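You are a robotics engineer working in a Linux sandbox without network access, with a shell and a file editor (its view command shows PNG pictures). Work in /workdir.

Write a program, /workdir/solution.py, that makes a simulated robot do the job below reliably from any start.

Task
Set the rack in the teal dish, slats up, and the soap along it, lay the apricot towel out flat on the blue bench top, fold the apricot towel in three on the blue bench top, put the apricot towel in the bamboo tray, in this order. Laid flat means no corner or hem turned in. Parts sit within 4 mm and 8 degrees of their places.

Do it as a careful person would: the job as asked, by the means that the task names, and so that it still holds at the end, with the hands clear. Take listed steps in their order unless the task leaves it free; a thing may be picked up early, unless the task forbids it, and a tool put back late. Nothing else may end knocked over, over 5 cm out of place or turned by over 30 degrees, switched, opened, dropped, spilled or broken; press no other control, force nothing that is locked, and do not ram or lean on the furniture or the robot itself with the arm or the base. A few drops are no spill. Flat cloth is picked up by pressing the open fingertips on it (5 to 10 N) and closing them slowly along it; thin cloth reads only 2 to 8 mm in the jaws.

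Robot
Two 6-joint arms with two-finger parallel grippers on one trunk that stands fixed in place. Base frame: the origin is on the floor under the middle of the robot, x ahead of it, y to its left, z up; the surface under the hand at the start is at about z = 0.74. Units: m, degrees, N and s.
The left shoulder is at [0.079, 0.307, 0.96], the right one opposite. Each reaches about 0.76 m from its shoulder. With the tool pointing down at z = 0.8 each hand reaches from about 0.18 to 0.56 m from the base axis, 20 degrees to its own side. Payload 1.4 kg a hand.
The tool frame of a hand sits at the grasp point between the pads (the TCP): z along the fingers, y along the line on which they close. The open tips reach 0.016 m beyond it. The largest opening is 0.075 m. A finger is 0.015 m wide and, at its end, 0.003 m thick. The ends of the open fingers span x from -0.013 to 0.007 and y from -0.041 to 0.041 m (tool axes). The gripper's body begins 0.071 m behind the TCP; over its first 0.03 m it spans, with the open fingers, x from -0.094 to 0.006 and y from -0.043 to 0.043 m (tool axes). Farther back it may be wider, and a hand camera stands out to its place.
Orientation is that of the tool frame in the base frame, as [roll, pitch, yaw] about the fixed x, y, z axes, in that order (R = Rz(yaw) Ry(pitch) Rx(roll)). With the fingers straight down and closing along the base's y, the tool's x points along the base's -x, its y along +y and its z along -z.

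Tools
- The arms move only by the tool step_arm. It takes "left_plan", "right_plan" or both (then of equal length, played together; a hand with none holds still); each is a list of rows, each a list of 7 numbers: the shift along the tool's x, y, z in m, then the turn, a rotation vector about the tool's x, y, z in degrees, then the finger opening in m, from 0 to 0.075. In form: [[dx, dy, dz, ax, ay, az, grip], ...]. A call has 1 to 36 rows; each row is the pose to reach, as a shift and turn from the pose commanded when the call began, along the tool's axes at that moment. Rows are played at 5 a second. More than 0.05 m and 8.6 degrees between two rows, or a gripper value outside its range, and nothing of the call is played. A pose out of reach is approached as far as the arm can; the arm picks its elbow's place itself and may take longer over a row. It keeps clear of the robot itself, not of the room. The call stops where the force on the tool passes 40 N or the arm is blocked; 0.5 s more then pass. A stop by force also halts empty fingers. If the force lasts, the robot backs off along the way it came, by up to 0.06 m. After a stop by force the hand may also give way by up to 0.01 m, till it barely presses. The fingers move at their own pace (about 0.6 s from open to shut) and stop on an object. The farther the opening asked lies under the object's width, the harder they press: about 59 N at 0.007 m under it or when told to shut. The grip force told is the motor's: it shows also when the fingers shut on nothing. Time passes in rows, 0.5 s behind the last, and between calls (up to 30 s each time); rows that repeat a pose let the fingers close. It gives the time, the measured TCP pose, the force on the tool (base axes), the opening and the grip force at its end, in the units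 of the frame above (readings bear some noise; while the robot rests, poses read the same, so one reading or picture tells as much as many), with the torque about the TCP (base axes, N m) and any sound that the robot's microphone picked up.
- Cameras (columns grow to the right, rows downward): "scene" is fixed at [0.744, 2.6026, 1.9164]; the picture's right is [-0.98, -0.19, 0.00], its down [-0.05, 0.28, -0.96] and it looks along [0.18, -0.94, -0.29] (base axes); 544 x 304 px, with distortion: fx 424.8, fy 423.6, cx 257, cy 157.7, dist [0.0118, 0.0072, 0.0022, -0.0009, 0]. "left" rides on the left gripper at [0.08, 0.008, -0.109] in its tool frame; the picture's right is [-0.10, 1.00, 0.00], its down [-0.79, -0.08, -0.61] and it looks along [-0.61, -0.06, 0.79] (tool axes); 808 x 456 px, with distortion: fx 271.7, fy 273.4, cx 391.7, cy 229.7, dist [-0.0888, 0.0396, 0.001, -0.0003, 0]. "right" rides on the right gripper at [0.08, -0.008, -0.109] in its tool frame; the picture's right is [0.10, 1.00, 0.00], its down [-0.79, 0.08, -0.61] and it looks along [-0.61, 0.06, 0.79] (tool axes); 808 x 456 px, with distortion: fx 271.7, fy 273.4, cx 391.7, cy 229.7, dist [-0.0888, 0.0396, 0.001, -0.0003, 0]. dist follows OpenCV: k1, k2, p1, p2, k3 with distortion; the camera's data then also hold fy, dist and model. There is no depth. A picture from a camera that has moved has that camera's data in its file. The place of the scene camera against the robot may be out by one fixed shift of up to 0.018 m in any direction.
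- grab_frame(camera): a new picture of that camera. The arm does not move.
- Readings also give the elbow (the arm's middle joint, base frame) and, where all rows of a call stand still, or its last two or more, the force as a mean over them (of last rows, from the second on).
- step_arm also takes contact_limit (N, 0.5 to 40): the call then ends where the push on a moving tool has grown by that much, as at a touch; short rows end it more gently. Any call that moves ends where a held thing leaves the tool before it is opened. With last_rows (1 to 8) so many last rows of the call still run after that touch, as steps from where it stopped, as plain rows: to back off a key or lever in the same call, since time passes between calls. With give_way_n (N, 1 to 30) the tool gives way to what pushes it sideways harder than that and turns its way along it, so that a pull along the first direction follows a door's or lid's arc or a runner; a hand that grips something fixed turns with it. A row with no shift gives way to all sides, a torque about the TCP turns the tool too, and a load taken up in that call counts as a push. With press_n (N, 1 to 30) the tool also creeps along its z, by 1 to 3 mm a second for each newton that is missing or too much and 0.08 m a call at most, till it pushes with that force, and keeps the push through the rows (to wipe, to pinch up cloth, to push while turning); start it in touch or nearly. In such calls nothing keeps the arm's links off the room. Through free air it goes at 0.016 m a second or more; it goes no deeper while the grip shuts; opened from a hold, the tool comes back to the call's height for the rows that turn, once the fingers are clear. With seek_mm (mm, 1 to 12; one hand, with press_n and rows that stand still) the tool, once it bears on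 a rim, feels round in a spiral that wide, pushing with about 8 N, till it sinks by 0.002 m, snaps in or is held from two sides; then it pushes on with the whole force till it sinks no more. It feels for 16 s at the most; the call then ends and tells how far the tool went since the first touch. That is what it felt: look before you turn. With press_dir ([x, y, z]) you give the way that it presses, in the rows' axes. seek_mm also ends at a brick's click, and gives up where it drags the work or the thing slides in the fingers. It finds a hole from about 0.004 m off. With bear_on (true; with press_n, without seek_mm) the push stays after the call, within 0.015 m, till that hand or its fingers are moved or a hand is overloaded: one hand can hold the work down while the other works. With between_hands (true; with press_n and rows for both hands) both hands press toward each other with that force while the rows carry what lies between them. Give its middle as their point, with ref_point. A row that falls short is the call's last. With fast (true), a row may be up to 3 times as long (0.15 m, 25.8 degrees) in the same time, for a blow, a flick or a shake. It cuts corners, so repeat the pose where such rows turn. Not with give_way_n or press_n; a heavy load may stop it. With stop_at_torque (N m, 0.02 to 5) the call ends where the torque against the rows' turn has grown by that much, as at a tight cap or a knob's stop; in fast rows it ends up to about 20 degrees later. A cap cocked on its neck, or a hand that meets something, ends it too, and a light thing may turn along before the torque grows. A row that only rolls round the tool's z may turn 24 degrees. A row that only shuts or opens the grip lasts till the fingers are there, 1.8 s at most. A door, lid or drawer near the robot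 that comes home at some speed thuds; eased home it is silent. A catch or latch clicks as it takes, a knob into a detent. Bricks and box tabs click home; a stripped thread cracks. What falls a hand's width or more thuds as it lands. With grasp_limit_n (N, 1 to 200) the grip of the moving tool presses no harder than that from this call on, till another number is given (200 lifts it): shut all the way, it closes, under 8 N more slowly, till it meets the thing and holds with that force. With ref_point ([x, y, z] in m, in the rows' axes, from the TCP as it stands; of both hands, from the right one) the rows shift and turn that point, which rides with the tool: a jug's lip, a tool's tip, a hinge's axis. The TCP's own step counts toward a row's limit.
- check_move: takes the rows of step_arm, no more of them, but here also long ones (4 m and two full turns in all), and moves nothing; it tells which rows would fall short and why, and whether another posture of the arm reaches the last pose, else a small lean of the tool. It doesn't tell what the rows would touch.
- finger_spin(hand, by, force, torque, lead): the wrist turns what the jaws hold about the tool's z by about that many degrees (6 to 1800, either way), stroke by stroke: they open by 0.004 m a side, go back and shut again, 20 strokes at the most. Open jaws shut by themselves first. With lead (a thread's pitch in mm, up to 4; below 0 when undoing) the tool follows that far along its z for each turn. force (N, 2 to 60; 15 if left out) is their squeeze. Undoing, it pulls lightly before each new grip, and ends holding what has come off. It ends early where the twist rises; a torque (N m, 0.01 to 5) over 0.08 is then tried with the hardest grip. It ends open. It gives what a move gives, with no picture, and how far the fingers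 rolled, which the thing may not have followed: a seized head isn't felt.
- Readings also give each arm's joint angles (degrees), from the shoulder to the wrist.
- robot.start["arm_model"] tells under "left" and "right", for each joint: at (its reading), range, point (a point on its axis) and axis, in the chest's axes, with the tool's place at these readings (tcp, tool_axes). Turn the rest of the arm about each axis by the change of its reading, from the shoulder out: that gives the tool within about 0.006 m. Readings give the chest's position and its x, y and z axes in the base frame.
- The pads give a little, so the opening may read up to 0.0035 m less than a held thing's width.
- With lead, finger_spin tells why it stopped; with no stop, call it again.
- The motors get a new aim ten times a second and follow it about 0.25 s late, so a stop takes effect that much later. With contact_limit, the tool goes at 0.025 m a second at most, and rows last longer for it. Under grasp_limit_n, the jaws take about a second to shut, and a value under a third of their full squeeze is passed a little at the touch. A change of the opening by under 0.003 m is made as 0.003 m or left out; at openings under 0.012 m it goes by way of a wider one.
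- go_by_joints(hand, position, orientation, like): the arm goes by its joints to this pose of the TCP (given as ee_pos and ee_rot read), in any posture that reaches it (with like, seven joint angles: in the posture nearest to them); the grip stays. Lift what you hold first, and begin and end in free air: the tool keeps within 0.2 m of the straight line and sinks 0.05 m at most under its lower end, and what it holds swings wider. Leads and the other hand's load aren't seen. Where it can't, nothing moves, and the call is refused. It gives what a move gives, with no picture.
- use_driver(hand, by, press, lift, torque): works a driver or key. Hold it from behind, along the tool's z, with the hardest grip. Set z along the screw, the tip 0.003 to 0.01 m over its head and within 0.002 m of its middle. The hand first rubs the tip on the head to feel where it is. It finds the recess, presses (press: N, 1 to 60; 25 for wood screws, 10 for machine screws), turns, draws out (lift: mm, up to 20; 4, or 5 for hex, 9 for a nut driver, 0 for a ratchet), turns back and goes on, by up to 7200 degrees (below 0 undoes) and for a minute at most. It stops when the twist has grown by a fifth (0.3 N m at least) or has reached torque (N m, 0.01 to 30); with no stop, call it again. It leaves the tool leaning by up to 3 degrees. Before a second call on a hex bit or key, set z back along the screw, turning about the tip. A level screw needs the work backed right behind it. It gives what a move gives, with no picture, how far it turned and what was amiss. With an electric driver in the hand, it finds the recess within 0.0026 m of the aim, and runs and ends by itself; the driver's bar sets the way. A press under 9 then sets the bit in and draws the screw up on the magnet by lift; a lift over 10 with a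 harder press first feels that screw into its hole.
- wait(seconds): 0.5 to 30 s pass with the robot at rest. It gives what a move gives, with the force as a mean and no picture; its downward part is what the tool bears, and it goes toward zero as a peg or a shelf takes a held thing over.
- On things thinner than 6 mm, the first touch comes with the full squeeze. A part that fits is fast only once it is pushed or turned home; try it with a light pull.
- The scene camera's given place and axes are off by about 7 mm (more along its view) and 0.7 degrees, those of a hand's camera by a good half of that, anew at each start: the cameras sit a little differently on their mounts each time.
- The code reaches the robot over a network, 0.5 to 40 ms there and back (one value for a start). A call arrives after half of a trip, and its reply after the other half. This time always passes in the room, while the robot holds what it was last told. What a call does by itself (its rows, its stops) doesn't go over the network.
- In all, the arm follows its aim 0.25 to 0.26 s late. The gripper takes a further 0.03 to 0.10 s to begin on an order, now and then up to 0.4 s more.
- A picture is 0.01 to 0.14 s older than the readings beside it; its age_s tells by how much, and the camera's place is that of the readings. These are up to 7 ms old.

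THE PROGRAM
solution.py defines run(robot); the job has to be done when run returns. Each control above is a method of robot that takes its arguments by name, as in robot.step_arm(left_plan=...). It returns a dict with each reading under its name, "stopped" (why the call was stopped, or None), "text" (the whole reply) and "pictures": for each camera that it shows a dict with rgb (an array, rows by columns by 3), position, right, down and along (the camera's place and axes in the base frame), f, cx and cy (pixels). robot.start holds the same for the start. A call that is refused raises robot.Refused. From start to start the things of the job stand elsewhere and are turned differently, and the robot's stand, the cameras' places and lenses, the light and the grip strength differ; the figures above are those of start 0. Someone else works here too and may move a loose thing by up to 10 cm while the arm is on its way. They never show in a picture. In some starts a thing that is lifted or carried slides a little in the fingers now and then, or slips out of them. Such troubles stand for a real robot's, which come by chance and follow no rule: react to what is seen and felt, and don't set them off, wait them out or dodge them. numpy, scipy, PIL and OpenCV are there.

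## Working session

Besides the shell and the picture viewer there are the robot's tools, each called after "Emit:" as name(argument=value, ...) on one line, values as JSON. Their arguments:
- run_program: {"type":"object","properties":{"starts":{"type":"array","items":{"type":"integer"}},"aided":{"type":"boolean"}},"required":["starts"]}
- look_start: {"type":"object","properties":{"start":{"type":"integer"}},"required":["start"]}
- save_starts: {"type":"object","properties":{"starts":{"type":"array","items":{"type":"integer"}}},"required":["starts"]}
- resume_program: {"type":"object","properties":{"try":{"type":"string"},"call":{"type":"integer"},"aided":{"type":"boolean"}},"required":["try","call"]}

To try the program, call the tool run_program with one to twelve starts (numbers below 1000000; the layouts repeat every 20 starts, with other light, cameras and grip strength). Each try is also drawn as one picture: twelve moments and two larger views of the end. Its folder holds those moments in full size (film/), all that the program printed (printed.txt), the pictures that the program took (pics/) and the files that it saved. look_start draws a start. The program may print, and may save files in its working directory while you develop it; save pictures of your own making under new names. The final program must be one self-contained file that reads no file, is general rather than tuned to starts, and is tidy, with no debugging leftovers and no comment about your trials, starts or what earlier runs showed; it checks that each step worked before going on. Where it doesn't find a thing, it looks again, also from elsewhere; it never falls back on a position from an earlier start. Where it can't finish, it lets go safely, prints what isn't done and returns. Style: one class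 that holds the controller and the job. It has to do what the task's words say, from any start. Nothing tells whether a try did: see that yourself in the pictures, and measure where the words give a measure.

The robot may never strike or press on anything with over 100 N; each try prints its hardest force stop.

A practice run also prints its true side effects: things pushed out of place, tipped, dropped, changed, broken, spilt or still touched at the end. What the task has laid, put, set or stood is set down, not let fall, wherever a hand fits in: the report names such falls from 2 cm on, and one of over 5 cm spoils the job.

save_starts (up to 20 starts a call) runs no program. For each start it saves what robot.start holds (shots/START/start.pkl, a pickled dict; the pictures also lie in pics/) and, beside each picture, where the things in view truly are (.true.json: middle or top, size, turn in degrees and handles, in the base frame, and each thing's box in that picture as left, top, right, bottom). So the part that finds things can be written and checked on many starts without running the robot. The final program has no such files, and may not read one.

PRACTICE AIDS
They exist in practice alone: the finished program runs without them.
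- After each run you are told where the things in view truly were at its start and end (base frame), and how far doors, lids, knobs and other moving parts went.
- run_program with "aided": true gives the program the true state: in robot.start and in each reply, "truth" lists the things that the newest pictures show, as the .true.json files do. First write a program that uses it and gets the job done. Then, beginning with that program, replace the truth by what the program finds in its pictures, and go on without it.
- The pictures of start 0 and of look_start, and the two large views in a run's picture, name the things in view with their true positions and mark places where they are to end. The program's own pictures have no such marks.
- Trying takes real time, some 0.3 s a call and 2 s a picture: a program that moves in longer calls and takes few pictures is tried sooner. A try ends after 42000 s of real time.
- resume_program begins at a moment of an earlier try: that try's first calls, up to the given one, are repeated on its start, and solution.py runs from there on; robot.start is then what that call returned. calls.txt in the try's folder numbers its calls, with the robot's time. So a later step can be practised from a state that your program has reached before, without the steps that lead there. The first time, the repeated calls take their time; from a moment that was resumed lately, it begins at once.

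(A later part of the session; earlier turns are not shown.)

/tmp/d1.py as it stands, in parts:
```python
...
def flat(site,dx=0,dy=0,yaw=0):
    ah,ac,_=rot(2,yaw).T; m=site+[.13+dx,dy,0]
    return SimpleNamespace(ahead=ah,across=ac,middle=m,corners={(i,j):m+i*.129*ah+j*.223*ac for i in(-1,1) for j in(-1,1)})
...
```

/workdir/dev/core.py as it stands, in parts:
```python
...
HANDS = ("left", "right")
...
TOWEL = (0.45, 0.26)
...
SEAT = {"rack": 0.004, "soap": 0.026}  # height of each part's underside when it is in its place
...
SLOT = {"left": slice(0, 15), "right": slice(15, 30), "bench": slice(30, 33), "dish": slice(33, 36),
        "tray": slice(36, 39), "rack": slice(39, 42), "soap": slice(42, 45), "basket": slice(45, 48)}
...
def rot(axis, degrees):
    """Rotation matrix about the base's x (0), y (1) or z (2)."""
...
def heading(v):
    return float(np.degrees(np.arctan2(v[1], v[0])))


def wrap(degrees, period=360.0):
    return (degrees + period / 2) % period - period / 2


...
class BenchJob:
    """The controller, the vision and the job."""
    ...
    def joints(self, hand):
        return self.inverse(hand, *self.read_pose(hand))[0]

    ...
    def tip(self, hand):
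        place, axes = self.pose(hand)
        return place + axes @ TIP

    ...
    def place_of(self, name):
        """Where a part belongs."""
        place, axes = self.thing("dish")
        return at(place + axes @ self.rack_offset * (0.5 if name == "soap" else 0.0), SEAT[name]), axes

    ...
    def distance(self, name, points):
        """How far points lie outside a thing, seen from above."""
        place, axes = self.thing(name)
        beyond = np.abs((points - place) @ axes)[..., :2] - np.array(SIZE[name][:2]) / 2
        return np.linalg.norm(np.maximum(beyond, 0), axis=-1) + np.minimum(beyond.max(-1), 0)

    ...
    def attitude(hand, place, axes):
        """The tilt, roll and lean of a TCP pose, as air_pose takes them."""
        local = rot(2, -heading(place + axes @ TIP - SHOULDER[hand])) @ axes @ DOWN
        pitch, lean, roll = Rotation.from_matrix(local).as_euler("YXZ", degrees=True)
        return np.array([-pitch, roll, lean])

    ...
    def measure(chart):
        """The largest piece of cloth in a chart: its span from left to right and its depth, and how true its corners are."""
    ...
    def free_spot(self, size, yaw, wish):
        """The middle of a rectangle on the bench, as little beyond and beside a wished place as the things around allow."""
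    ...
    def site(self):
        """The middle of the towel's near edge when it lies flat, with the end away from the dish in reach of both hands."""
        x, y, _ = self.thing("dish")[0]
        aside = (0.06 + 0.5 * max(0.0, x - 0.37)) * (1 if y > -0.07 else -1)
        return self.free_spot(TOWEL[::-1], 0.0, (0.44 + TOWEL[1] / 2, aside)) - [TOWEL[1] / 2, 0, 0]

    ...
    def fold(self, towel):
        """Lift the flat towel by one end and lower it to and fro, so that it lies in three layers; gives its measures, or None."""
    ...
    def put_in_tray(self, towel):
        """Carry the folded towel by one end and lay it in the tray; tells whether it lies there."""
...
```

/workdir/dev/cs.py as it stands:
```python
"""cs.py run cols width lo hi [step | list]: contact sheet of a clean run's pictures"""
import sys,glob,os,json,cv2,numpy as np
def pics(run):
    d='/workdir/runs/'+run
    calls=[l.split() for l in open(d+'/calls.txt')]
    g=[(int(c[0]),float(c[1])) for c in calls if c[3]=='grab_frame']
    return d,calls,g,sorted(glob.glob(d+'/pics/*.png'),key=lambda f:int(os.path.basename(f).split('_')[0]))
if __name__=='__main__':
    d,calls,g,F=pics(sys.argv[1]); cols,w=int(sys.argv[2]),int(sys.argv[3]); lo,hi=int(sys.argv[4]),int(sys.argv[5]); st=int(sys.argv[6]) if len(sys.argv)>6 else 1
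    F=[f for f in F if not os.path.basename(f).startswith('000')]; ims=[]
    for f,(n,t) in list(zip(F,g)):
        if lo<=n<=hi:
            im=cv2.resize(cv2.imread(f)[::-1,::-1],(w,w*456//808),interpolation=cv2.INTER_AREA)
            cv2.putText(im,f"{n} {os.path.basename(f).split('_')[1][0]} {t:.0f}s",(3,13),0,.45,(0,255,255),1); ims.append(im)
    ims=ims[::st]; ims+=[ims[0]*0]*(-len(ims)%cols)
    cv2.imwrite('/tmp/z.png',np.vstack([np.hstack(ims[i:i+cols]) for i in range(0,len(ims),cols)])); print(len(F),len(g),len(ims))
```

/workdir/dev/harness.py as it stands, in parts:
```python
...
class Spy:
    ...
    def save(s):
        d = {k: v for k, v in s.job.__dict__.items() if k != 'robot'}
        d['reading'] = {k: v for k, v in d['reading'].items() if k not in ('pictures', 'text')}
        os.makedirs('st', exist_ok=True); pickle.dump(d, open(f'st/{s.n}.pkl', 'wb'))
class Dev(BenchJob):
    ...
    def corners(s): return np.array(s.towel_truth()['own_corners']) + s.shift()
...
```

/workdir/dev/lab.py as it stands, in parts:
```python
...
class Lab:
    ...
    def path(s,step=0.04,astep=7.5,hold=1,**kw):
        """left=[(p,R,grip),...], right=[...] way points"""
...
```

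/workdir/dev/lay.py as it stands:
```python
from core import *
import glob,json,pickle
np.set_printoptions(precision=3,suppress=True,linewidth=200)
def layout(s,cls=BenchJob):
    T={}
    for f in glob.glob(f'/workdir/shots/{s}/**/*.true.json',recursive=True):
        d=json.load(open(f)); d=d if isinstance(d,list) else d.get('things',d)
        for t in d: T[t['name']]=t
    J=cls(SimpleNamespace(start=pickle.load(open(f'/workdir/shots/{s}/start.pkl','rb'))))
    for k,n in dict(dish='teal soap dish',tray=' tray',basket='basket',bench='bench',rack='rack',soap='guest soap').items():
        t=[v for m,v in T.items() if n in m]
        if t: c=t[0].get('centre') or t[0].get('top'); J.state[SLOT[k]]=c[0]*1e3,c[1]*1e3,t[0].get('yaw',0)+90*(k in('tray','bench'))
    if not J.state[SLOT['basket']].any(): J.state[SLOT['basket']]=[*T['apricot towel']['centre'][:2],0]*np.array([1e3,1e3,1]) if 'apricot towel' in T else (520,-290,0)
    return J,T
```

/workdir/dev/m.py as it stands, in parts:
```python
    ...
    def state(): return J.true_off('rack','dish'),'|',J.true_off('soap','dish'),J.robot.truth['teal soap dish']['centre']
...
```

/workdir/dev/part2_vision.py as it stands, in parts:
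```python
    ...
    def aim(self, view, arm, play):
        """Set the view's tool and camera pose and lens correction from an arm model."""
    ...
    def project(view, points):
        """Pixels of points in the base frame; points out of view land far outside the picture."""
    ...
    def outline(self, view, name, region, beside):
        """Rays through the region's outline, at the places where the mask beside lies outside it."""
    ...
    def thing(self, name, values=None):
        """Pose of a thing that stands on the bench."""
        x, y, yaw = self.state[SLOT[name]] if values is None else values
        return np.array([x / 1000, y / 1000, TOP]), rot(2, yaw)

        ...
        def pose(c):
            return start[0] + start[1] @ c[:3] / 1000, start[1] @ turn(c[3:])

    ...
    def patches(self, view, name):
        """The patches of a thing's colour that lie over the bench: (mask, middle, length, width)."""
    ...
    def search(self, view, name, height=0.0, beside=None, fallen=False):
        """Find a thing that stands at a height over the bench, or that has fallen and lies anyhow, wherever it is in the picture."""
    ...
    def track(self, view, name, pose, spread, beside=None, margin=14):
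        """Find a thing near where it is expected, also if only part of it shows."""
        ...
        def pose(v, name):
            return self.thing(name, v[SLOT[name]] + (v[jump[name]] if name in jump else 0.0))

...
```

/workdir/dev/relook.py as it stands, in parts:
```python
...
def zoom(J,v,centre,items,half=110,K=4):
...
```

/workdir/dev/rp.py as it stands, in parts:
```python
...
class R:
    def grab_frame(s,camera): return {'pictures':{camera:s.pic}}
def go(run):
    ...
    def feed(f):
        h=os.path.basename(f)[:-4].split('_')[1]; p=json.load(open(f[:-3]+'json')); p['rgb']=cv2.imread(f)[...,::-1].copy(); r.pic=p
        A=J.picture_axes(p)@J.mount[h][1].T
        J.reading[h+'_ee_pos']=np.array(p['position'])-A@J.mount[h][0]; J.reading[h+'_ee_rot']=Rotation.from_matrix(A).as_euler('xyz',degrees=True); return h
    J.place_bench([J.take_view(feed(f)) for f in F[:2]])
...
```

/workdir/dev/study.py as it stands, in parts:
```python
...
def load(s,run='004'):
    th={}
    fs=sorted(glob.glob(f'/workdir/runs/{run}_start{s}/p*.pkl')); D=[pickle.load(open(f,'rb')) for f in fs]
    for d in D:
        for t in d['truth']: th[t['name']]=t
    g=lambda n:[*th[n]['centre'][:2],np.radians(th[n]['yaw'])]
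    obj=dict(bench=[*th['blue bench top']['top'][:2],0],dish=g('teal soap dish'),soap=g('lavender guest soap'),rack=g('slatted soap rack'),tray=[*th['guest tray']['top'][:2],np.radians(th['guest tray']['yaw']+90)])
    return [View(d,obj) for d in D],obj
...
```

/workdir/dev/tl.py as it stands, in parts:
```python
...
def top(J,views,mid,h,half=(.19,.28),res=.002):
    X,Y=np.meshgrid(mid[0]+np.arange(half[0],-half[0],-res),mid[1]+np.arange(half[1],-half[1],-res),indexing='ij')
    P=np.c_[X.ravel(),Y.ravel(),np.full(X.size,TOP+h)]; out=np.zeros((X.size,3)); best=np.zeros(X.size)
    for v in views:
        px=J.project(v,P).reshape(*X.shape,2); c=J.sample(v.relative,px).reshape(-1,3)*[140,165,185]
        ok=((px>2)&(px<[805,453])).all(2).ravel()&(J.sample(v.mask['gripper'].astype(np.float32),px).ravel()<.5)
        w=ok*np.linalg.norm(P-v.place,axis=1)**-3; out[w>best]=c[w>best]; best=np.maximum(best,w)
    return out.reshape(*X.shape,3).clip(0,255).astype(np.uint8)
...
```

View /tmp/z.png

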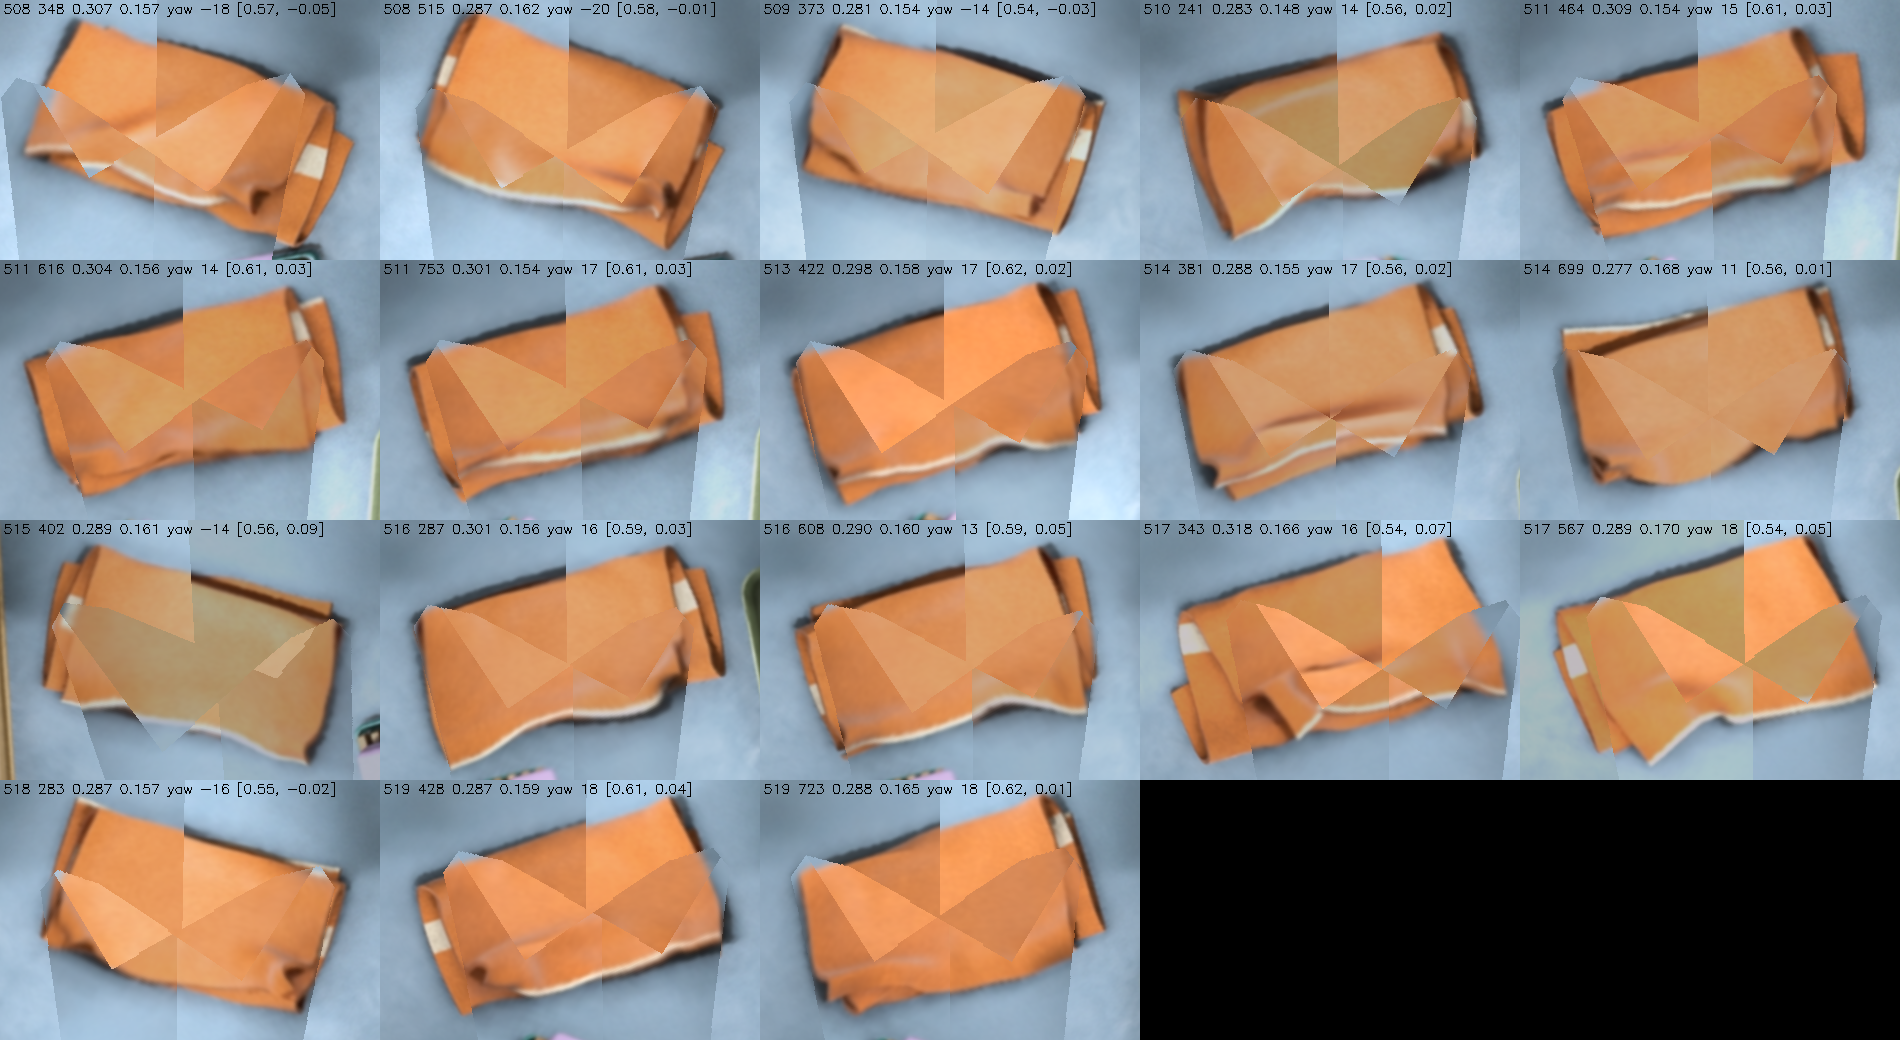

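```bash
cd /workdir/dev; export PYTHONPATH=$PYTHONPATH:.; ls ../runs/*/p*stroke* 2>/dev/null | wc -l; ls -d ../runs/0{3,4}* | wc -l; cat dry.py | head -50; cat /tmp/d1.py | head -40; grep -h "## \(end\|stroke\)" ../runs/037_start303/log.txt | cut -c1-330; cat /tmp/f4.py
```

```text
16
60
# kinematic dry run of an experiment: dry.py file layout
from lay import *
import guard,traceback,sys
def log(*a): print('  ',*a)
class D(BenchJob):
    worst=1
    def note(s,*a): print('  #',*a,[(s.tip(h)-[0,0,TOP]).round(3).tolist() for h in HANDS],[s.attitude(h,*s.pose(h)).round().tolist() for h in HANDS],'gap %.3f'%s.worst); s.worst=1
    def look(s,h): return None
    def step(s,**k):
        P={h:s.read_pose(h) for h in HANDS}; n=max(len(k.get(h+'_plan',[])) for h in HANDS)
        g,who=min(guard.gap(*[(P[h][0]+P[h][1]@k[h+'_plan'][i][:3],P[h][1]@turn(k[h+'_plan'][i][3:6])) if h+'_plan' in k else P[h] for h in HANDS],True) for i in range(n))
        s.worst=min(s.worst,g); s.rows=getattr(s,'rows',0)+n+2.5
        if g<.012: print('   GUARD',round(g,3),[int(w) for w in who],[f.name for f in traceback.extract_stack()[-6:-2]])
        for h in HANDS:
            if h+'_plan' in k:
                p0,r0=s.read_pose(h); worst=99; low=1
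                for r in k[h+'_plan']:
                    p,R=p0+r0@r[:3],r0@turn(r[3:6]); q,st=s.inverse(h,p,R); worst=min(worst,(q-JOINT_LOW).min(),(JOINT_HIGH-q).min(),(FULL_STRETCH-st)*1e3)
                    c=p+R@CAMERA_BODY; low=min(low,c[2]-TOP-s.obstacle_height(c,.025))
                if worst<1: print('   SHORT',h,round(worst,1),q.round(),[f.name for f in traceback.extract_stack()[-6:-2]])
                if low<.025: print('   CAMERA',h,round(low,3),[f.name for f in traceback.extract_stack()[-6:-2]])
                if 'press_n' in k: p=p-[0,0,min(.03,s.tip(h)[2]-TOP-.003)]
                s.reading[h+'_ee_pos']=p; s.reading[h+'_ee_rot']=Rotation.from_matrix(R).as_euler('xyz',degrees=True); s.reading[h+'_gripper_width']=max(r[6],.003); s.lead[h]=np.zeros(6)
if __name__=='__main__':
    exec(open(sys.argv[1]).read()); snap=lambda J,h,t:J.note(t)
    J,T=layout(7,D); J.corners=lambda:np.array([[495,-174,748],[754,-189,743],[754,258,743],[506,256,744]])/1e3
    J.follow({h:[(*J.air_pose(h,at((.52,.04+.19*SIDE[h]),.02)),0.)] for h in HANDS}); main(J); print('sim',J.rows/5)
from dry import *
import time
def flat(site,dx=0,dy=0,yaw=0):
    ah,ac,_=rot(2,yaw).T; m=site+[.13+dx,dy,0]
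    return SimpleNamespace(ahead=ah,across=ac,middle=m,corners={(i,j):m+i*.129*ah+j*.223*ac for i in(-1,1) for j in(-1,1)})
if __name__=='__main__':
  for s in range(20):
    J,T=layout(s); site=J.site(); t0=time.time()
    out=[]
    for dx,dy in ((0,0),(.02,0),(0,.02),(0,-.02),(-.015,0),(.02,.02),(.02,-.02)):
        t=flat(site,dx,dy); out.append('/'.join('-' if p is None else '%d'%(p*100+.5) for p in [J.pull_for(t,h) for h in HANDS]))
    print(s,J.thing('dish')[0][:2],site[:2],*out,'%.1f'%((time.time()-t0)/5))
from relook import *
import re,os
from multiprocessing import Pool
def one(a):
    run,n=a; vs=[]
    for k in range(n-5,n+1):
        if glob.glob(f'/workdir/runs/{run}/p{k:03d}_[lr]*.pkl'): J,v,T=load(run,k); vs.append(v)
    t=T['apricot towel']; w=J.measure(J.chart(vs[-4:]))
    return (t['lies_open'],run[9:],n,len(vs),'top',int((t['top_z']-TOP)*1e3),'area %.4f diag %.3f span %.3f depth %.3f curl %.4f'%(w.area,w.diagonal,w.span,w.depth,J.curl(w)),bool(J.lies_flat(w)))
if __name__=='__main__':
    jobs=[]
    for g in sys.argv[1:]:
      for d in sorted(glob.glob('/workdir/runs/'+g)):
        for l in open(d+'/log.txt'):
            m=re.search(r'## inspect (\d+) .*TRUE (\S+)',l)
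            if m and float(m.group(2))>.85: jobs.append((os.path.basename(d),int(m.group(1))))
    for r in sorted(Pool(2).map(one,jobs)): print(*r)
```

```bash
cd /workdir/dev; export PYTHONPATH=$PYTHONPATH:.; ls ../runs/*/p*stroke* ; cat > /tmp/d7.py <<'E'
import sys; sys.path.insert(0,'/tmp')
from d1 import *
class E(D):
    def note(s,*a):
        if a[0]=='end': s.stack=a[2]
        if a[0]=='stroke':
            out=[]
            for h in HANDS:
                p,R=s.pose(h); c=p+R@s.mount[h][0]; al=R@s.mount[h][1][:,2]
                out.append('%s tip %s att %s cam %s look %s'%(h[0],(s.tip(h)-s.stack).round(2),s.attitude(h,p,R).round(),(c-s.stack).round(2),al.round(1)))
            print('  ',*out)
    def chart(s,v,h=0): return None
    def corners_in(s,c,b=0): return []
    def inspect(s,m,d,h=0): return None
for s in [int(a) for a in sys.argv[1:]]:
    J,T=layout(s,E); site=J.site(); t=flat(site); print('layout',s,site[:2])
    J.fold(t)
E
python3 /tmp/d7.py 8 11
```

```text
../runs/026_start147/p178_stroke.pkl
../runs/026_start147/p180_stroke.pkl
../runs/026_start147/p182_stroke.pkl
../runs/026_start147/p184_stroke.pkl
../runs/028_start147/p189_stroke.pkl
../runs/028_start147/p191_stroke.pkl
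../runs/028_start147/p193_stroke.pkl
../runs/030_start147/p191_stroke.pkl
../runs/030_start147/p193_stroke.pkl
../runs/030_start147/p195_stroke.pkl
../runs/030_start147/p197_stroke.pkl
../runs/030_start147/p199_stroke.pkl
../runs/030_start147/p201_stroke.pkl
../runs/030_start147/p203_stroke.pkl
../runs/030_start147/p205_stroke.pkl
../runs/030_start147/p208_stroke.pkl
layout 8 [ 0.47  -0.077]
   l tip [0.11 0.14 0.12] att [45. -1. -0.] cam [-0.03  0.18  0.15] look [ 0.9 -0.3 -0.1] r tip [-0.09  0.11  0.11] att [50. 10.  0.] cam [-0.19 -0.    0.13] look [ 0.6  0.8 -0.1]
   l tip [0.11 0.09 0.29] att [61. 16.  9.] cam [-0.04  0.11  0.27] look [ 1.  -0.1  0.2] r tip [-0.08  0.    0.29] att [51. 10. -0.] cam [-0.19 -0.09  0.31] look [ 0.7  0.7 -0. ]
   l tip [0.08 0.1  0.44] att [74. 34. 16.] cam [-0.07  0.07  0.4 ] look [0.9 0.2 0.3] r tip [-0.07 -0.05  0.43] att [54. 37. 12.] cam [-0.14 -0.18  0.45] look [ 0.5  0.9 -0. ]
   l tip [0.05 0.11 0.49] att [73. 66. 24.] cam [-0.08  0.03  0.47] look [0.8 0.6 0.1] r tip [ 0.   -0.09  0.48] att [61. 76. 18.] cam [-0.04 -0.23  0.51] look [ 0.2  1.  -0.2]
   l tip [0.09 0.1  0.45] att [76. 65. 23.] cam [-0.03  0.02  0.43] look [0.8 0.6 0.2] r tip [ 0.04 -0.1   0.46] att [63. 78. 17.] cam [-0.01 -0.24  0.49] look [ 0.3  0.9 -0.2]
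   l tip [-0.05  0.12  0.31] att [30. 69. 24.] cam [-0.16  0.04  0.36] look [ 0.8  0.6 -0.3] r tip [-0.1  -0.07  0.32] att [25. 68. 17.] cam [-0.11 -0.2   0.4 ] look [ 0.   0.9 -0.5]
   l tip [0.09 0.09 0.16] att [42. 67. 24.] cam [-0.03  0.01  0.19] look [ 0.8  0.6 -0.2] r tip [ 0.04 -0.12  0.16] att [24. 80. 18.] cam [ 0.03 -0.24  0.24] look [ 0.   0.9 -0.5]
   l tip [-0.04  0.11  0.02] att [13. 70. 24.] cam [-0.13  0.02  0.1 ] look [ 0.7  0.6 -0.4] r tip [-0.09 -0.08  0.02] att [ 9. 71. 17.] cam [-0.07 -0.2   0.11] look [-0.1  0.8 -0.6]
   l tip [-0.08  0.12  0.12] att [13. 70. 24.] cam [-0.17  0.03  0.2 ] look [ 0.7  0.6 -0.4] r tip [-0.12 -0.11  0.12] att [ 9. 71. 17.] cam [-0.11 -0.22  0.22] look [-0.1  0.8 -0.6]
layout 11 [0.52  0.121]
   l tip [-0.15 -0.11  0.11] att [ 50. -10.  -0.] cam [-0.24  0.    0.13] look [ 0.6 -0.8 -0.1] r tip [ 0.06 -0.13  0.12] att [ 44. -18.  -9.] cam [-0.09 -0.14  0.15] look [ 1.   0.1 -0.1]
   l tip [-0.13  0.    0.29] att [ 51. -10.   0.] cam [-0.25  0.09  0.31] look [ 0.8 -0.6 -0. ] r tip [ 0.06 -0.09  0.29] att [ 59. -38. -18.] cam [-0.09 -0.06  0.28] look [ 1.  -0.2  0.1]
   l tip [-0.09  0.05  0.43] att [ 52. -41. -14.] cam [-0.17  0.18  0.46] look [ 0.5 -0.9 -0.1] r tip [ 0.05 -0.1   0.44] att [ 76. -59. -23.] cam [-0.08 -0.03  0.41] look [ 0.9 -0.5  0.2]
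   l tip [0.   0.09 0.48] att [ 65. -82. -20.] cam [-0.05  0.23  0.51] look [ 0.2 -0.9 -0.2] r tip [ 0.05 -0.12  0.48] att [ 77. -86. -25.] cam [-0.07 -0.03  0.48] look [ 0.7 -0.7 -0. ]
   l tip [0.04 0.1  0.45] att [ 65. -84. -19.] cam [-0.01  0.24  0.49] look [ 0.3 -0.9 -0.2] r tip [ 0.09 -0.1   0.45] att [ 83. -86. -25.] cam [-0.03 -0.01  0.45] look [ 0.8 -0.7  0. ]
   l tip [-0.1   0.07  0.31] att [ 25. -75. -19.] cam [-0.11  0.2   0.39] look [ 0.  -0.9 -0.5] r tip [-0.05 -0.13  0.32] att [ 36. -86. -25.] cam [-0.15 -0.03  0.38] look [ 0.7 -0.7 -0.3]
   l tip [0.04 0.12 0.16] att [ 28. -86. -20.] cam [0.02 0.25 0.24] look [ 0.1 -0.9 -0.5] r tip [ 0.09 -0.09  0.16] att [ 51. -86. -25.] cam [-0.02  0.    0.2 ] look [ 0.7 -0.7 -0.2]
   l tip [-0.09  0.09  0.02] att [  5. -77. -19.] cam [-0.07  0.2   0.11] look [-0.2 -0.8 -0.5] r tip [-0.04 -0.12  0.02] att [ 13. -86. -25.] cam [-0.12 -0.01  0.09] look [ 0.5 -0.7 -0.4]
   l tip [-0.12  0.11  0.12] att [  6. -78. -19.] cam [-0.1   0.23  0.21] look [-0.1 -0.8 -0.5] r tip [-0.08 -0.12  0.12] att [ 14. -87. -25.] cam [-0.16 -0.02  0.19] look [ 0.6 -0.7 -0.4]
```

```bash
cd /workdir/dev; export PYTHONPATH=$PYTHONPATH:.; cat > /tmp/v2.py <<'E'
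from tl import *
ims=[]
for d in sorted(glob.glob('/workdir/runs/'+sys.argv[1])):
    run=os.path.basename(d); d,calls,g,F=pics(run); N=[a[0] for a in g]; last=-9
    pos={a[0]:(json.load(open(f[:-3]+'json'))['position'],'left' in f) for a,f in zip(g,F[3:])} if (json:=__import__('json')) else 0
    for n in N:
        if n>100 and n-last>8 and all(n+k in pos and pos[n+k][1] and pos[n+k][0][1]>.25 and pos[n+k][0][2]>1.0 for k in (0,2,4)):
            Q=[load(run,n+k) for k in (0,2,4)]; J=Q[-1][0]; V=[q[1] for q in Q]; f=J.measure(J.chart(V,.018))
            if V[0].tool[0][1]<.25 or f is None: continue
            last=n; o=max(J.distance('tray',c) for c in f.corners.values()); p,R=J.thing('tray'); R=rot(2,wrap(heading(R[:,0]),180))
            im=np.ascontiguousarray(top(J,V,p,.018,(.19,.15),.001)[...,::-1]); e=(f.middle-p)@R
            cv2.putText(im,f'{run[-3:]} {n} {f.span:.3f} {f.depth:.3f} out {o*1e3:.0f}',(3,13),0,.45,(0,0,0),1)
            cv2.putText(im,f'off {e[0]*1e3:.0f} {e[1]*1e3:.0f} yaw {wrap(heading(f.ahead)-heading(R[:,0]),90):.0f}',(3,372),0,.45,(0,0,0),1); ims.append(im[:380,:300])
ims+=[ims[0]*0]*(-len(ims)%6); cv2.imwrite('/tmp/z.png',np.vstack([np.hstack(ims[i:i+6]) for i in range(0,len(ims),6)]))
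E
python3 /tmp/v2.py '042_*'
```

```text
(no output)
```

View /tmp/z.png

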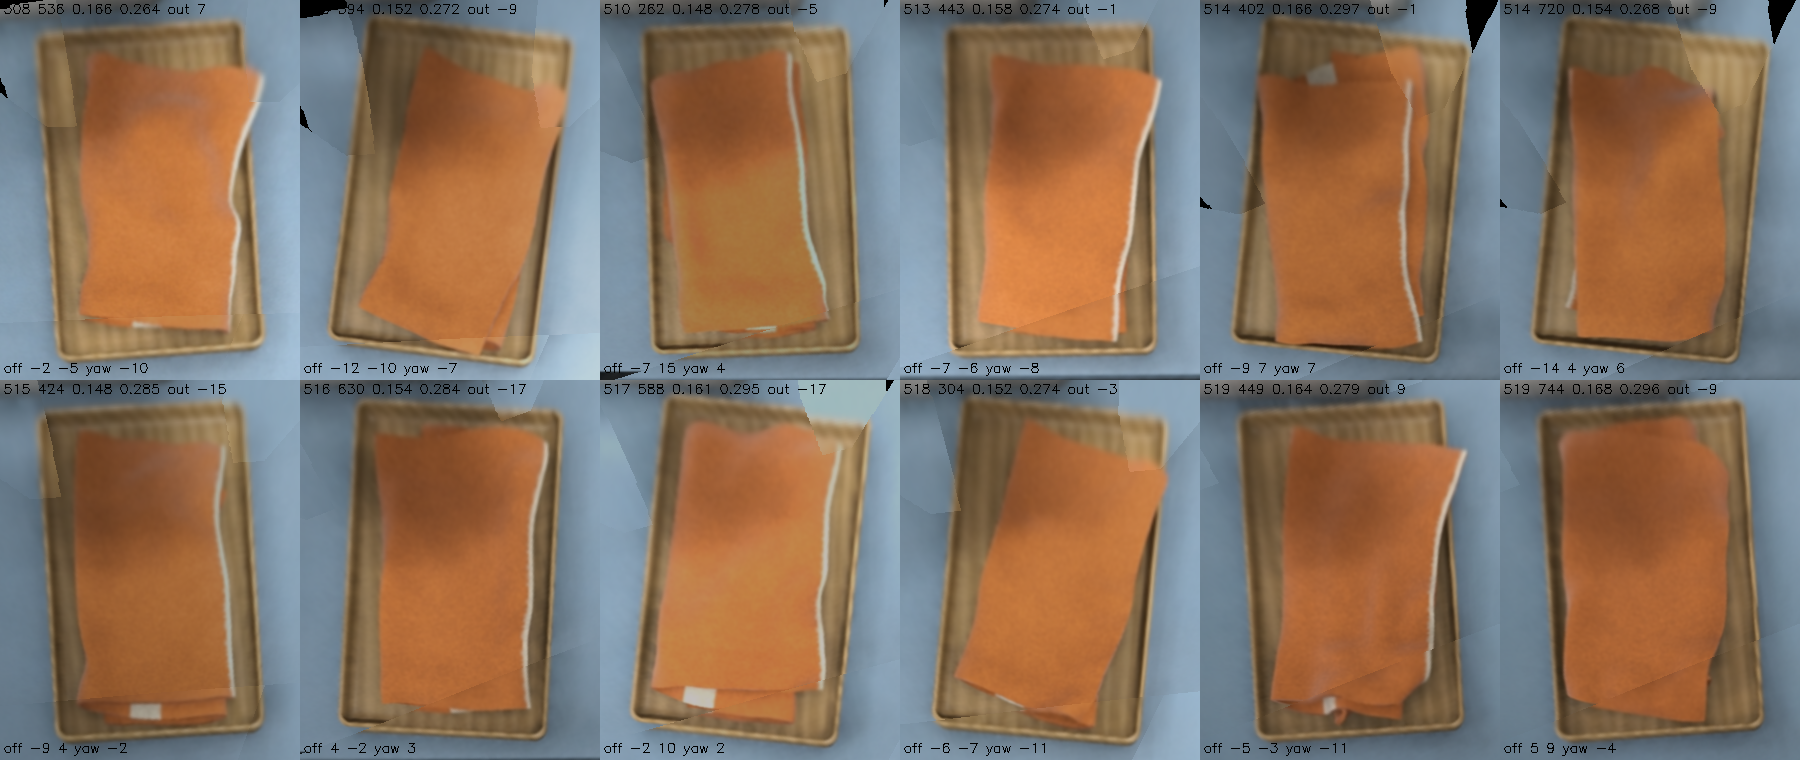

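```bash
cd /workdir/dev; export PYTHONPATH=$PYTHONPATH:.; cat lay.py; cat > /tmp/d8.py <<'E'
import sys; sys.path.insert(0,'/tmp')
from dry import *
import pickle
pic=pickle.load(open('/workdir/shots/508/start.pkl','rb'))['pictures']['left']
class E(D):
    def note(s,*a): pass
    def chart(s,v,h=0): return SimpleNamespace(cloth=None)
    def cells(s,*a): return np.zeros(3)
    def edge_near(s,c,p,o): return p
    def width(s,h): return .008
    def measure(s,c): return None
    def carry_stack(s,pts,yaw,speed=.1):
        if len(pts)<4: return BenchJob.carry_stack(s,pts,yaw,speed)
        for k in (0,-3,-2,-1):
            BenchJob.carry_stack(s,[pts[k]],yaw,speed)
            v=SimpleNamespace(hand='left',picture=pic,q=s.joints('left')); s.aim(v,s.state[SLOT['left']],np.zeros(6))
            p,R=s.thing('tray'); R=rot(2,wrap(heading(R[:,0]),180))
            print('  ',k,s.attitude('left',*s.pose('left')).round(),((v.place-p)@R).round(2),[s.project(v,p+R@[a,b,.014])[0].round().astype(int).tolist() for a in (.12,0) for b in (-.078,.078)])
        return True
for s in [int(a) for a in sys.argv[1:]] or range(20):
    J,T=layout(s,E); site=J.site(); side=-1 if site[1]>0 else 1
    stack=J.free_spot((TOWEL[0]/3+.02,TOWEL[1]+.02),-15*side,(.56,-.02*side)); a=rot(2,-15*side)
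    print('layout',s,stack[:2],J.thing('tray')[0][:2],round(wrap(heading(J.thing('tray')[1][:,0]),180)))
    J.put_in_tray(SimpleNamespace(middle=stack,ahead=a[:,0],across=a[:,1],span=.282))
E
python3 /tmp/d8.py 8 11 14 2
```

```text
from core import *
import glob,json,pickle
np.set_printoptions(precision=3,suppress=True,linewidth=200)
def layout(s,cls=BenchJob):
    T={}
    for f in glob.glob(f'/workdir/shots/{s}/**/*.true.json',recursive=True):
        d=json.load(open(f)); d=d if isinstance(d,list) else d.get('things',d)
        for t in d: T[t['name']]=t
    J=cls(SimpleNamespace(start=pickle.load(open(f'/workdir/shots/{s}/start.pkl','rb'))))
    for k,n in dict(dish='teal soap dish',tray=' tray',basket='basket',bench='bench',rack='rack',soap='guest soap').items():
        t=[v for m,v in T.items() if n in m]
        if t: c=t[0].get('centre') or t[0].get('top'); J.state[SLOT[k]]=c[0]*1e3,c[1]*1e3,t[0].get('yaw',0)+90*(k in('tray','bench'))
    if not J.state[SLOT['basket']].any(): J.state[SLOT['basket']]=[*T['apricot towel']['centre'][:2],0]*np.array([1e3,1e3,1]) if 'apricot towel' in T else (520,-290,0)
    return J,T
layout 8 [ 0.585 -0.02 ] [0.53  0.359] 4
   0 [41. 87.  0.] [ 0.05 -0.08  0.37] [[603, -21], [552, 149], [991, -149], [677, 175]]
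   -3 [-1. 85.  0.] [-0.09 -0.07  0.19] [[-62, 15], [166, 254], [210, 20], [294, 245]]
   -2 [ 1. 85. -0.] [-0.12 -0.07  0.17] [[-225, -3], [130, 269], [142, 28], [260, 264]]
   -1 [-1. 85.  0.] [-0.12 -0.07  0.14] [[-783, -97], [90, 302], [62, 28], [240, 294]]
layout 11 [0.62 0.05] [0.532 0.622] 1
   0 [62. 62.  0.] [ 0.06 -0.11  0.29] [[1250, -817], [670, 45], [1564, -442], [1124, 41]]
   -3 [ 6. 50.  0.] [-0.11 -0.08  0.18] [[-7, 27], [188, 237], [212, 16], [303, 234]]
   -2 [-0. 48. -0.] [-0.13 -0.07  0.16] [[-287, 12], [124, 283], [117, 38], [255, 274]]
   -1 [-1. 48.  0.] [-0.12 -0.07  0.14] [[-648, -28], [98, 311], [66, 44], [244, 300]]
layout 14 [0.56 0.03] [0.379 0.476] -5
   0 [20. 67.  0.] [ 0.1  -0.09  0.38] [[489, -39], [468, 120], [651, -64], [565, 129]]
   -3 [-1. 48.  0.] [-0.09 -0.07  0.19] [[-61, 3], [162, 250], [218, 19], [292, 245]]
   -2 [-1. 44. -1.] [-0.12 -0.07  0.16] [[-376, -52], [108, 276], [125, 25], [249, 272]]
   -1 [-1. 45.  0.] [-0.12 -0.07  0.14] [[-819, -148], [83, 296], [76, 20], [238, 291]]
layout 2 [ 0.56 -0.02] [0.37  0.478] 5
   0 [20. 71.  0.] [ 0.09 -0.08  0.38] [[487, -35], [473, 122], [651, -72], [572, 127]]
   -3 [-1. 56.  0.] [-0.09 -0.07  0.19] [[-44, 31], [170, 257], [210, 27], [295, 247]]
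   -2 [ 0. 53. -0.] [-0.12 -0.07  0.17] [[-246, 3], [129, 274], [132, 30], [259, 267]]
   -1 [-1. 53.  0.] [-0.12 -0.07  0.14] [[-651, -51], [96, 305], [71, 36], [243, 295]]
```

```bash
cd /workdir/dev; export PYTHONPATH=$PYTHONPATH:.; cat > /tmp/u4.py <<'E'
from relook import *
from PIL import Image
ims=[]; ms=[]
for run,n,name in (('042_start512',54,'soap'),('042_start512',64,'soap'),('042_start512',60,'soap')):
    J,v,T=load(run,n)
    beside = v.mask["bench"] | v.mask["dish"] | (v.mask["wood"] & (name == "soap"))
    print(run,n,v.seen,[(p[1].round(3).tolist(),round(p[2],3),round(p[3],3),int(p[0].sum())) for p in J.patches(v,name)])
    for t,m in (('track',J.track(v,name,J.place_of(name),[12,12,4,8,8,8],beside,margin=24)),('seat',J.search(v,name,SEAT[name],beside)),('bench',J.search(v,name)),('fallen',J.search(v,name,.01,beside,fallen=True))):
        print('  ',t,m and (m.pose[0].round(3).tolist(),round(m.flaw,3),m.agreeing,len(m.rays),m.doubt))
    rs=[J.outline(v,name,p[0],beside) for p in J.patches(v,name)]
    c=np.array([.34,.047,.765]); ims.append(zoom(J,v,c,[(name,None,r) for r in rs],half=80,K=3))
    u,w=J.project(v,c)[0].astype(int); print(v.picture['rgb'][w,u-50:u+50:8].tolist())
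    v.picture=dict(v.picture,rgb=(np.dstack([v.mask['soap'],v.mask['dish'],v.mask['bench']])*255).astype(np.uint8)); ms.append(zoom(J,v,c,[],half=80,K=3))
Image.fromarray(np.vstack([np.hstack(ims),np.hstack(ms)])).save('/tmp/z.png')
E
python3 /tmp/u4.py
```

```text
042_start512 54 {'bench', 'dish'} [([0.341, 0.049], 0.068, 0.049, 1739)]
   track None
   seat None
   bench None
   fallen None
[[177, 204, 221], [177, 204, 220], [156, 180, 194], [162, 158, 182], [255, 240, 255], [254, 242, 255], [254, 245, 255], [255, 255, 255], [255, 255, 255], [255, 254, 254], [216, 244, 252], [224, 255, 255], [233, 255, 255]]
042_start512 64 {'bench', 'dish'} [([0.342, 0.05], 0.071, 0.05, 3301), ([0.339, 0.125], 0.061, 0.013, 524), ([0.394, 0.042], 0.027, 0.005, 129)]
   track None
   seat None
   bench None
   fallen None
[[124, 146, 159], [126, 146, 160], [124, 139, 154], [255, 238, 255], [255, 255, 255], [255, 255, 255], [254, 255, 255], [255, 255, 255], [255, 255, 255], [255, 255, 255], [255, 254, 255], [218, 250, 255], [221, 254, 255]]
042_start512 60 {'basket', 'bench', 'tray', 'dish'} [([0.344, 0.043], 0.077, 0.055, 2771)]
   track None
   seat ([0.338, 0.047, 0.758], np.float64(0.15), 92, 92, array([0.5, 1.2, 2.5, 0. , 0. , 1.2]))
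   bench ([0.342, 0.044, 0.745], np.float64(0.092), 71, 71, array([1.1, 1. , 3.1, 0. , 0. , 1.3]))
   fallen ([0.336, 0.044, 0.757], np.float64(0.004), 92, 92, array([1.5, 1.8, 2.5, 5.9, 3.7, 1.9]))
[[242, 205, 152], [201, 165, 127], [232, 204, 237], [253, 236, 252], [251, 230, 255], [249, 228, 253], [245, 224, 251], [249, 225, 253], [247, 223, 251], [243, 219, 248], [245, 221, 251], [131, 152, 168], [172, 198, 216]]
```

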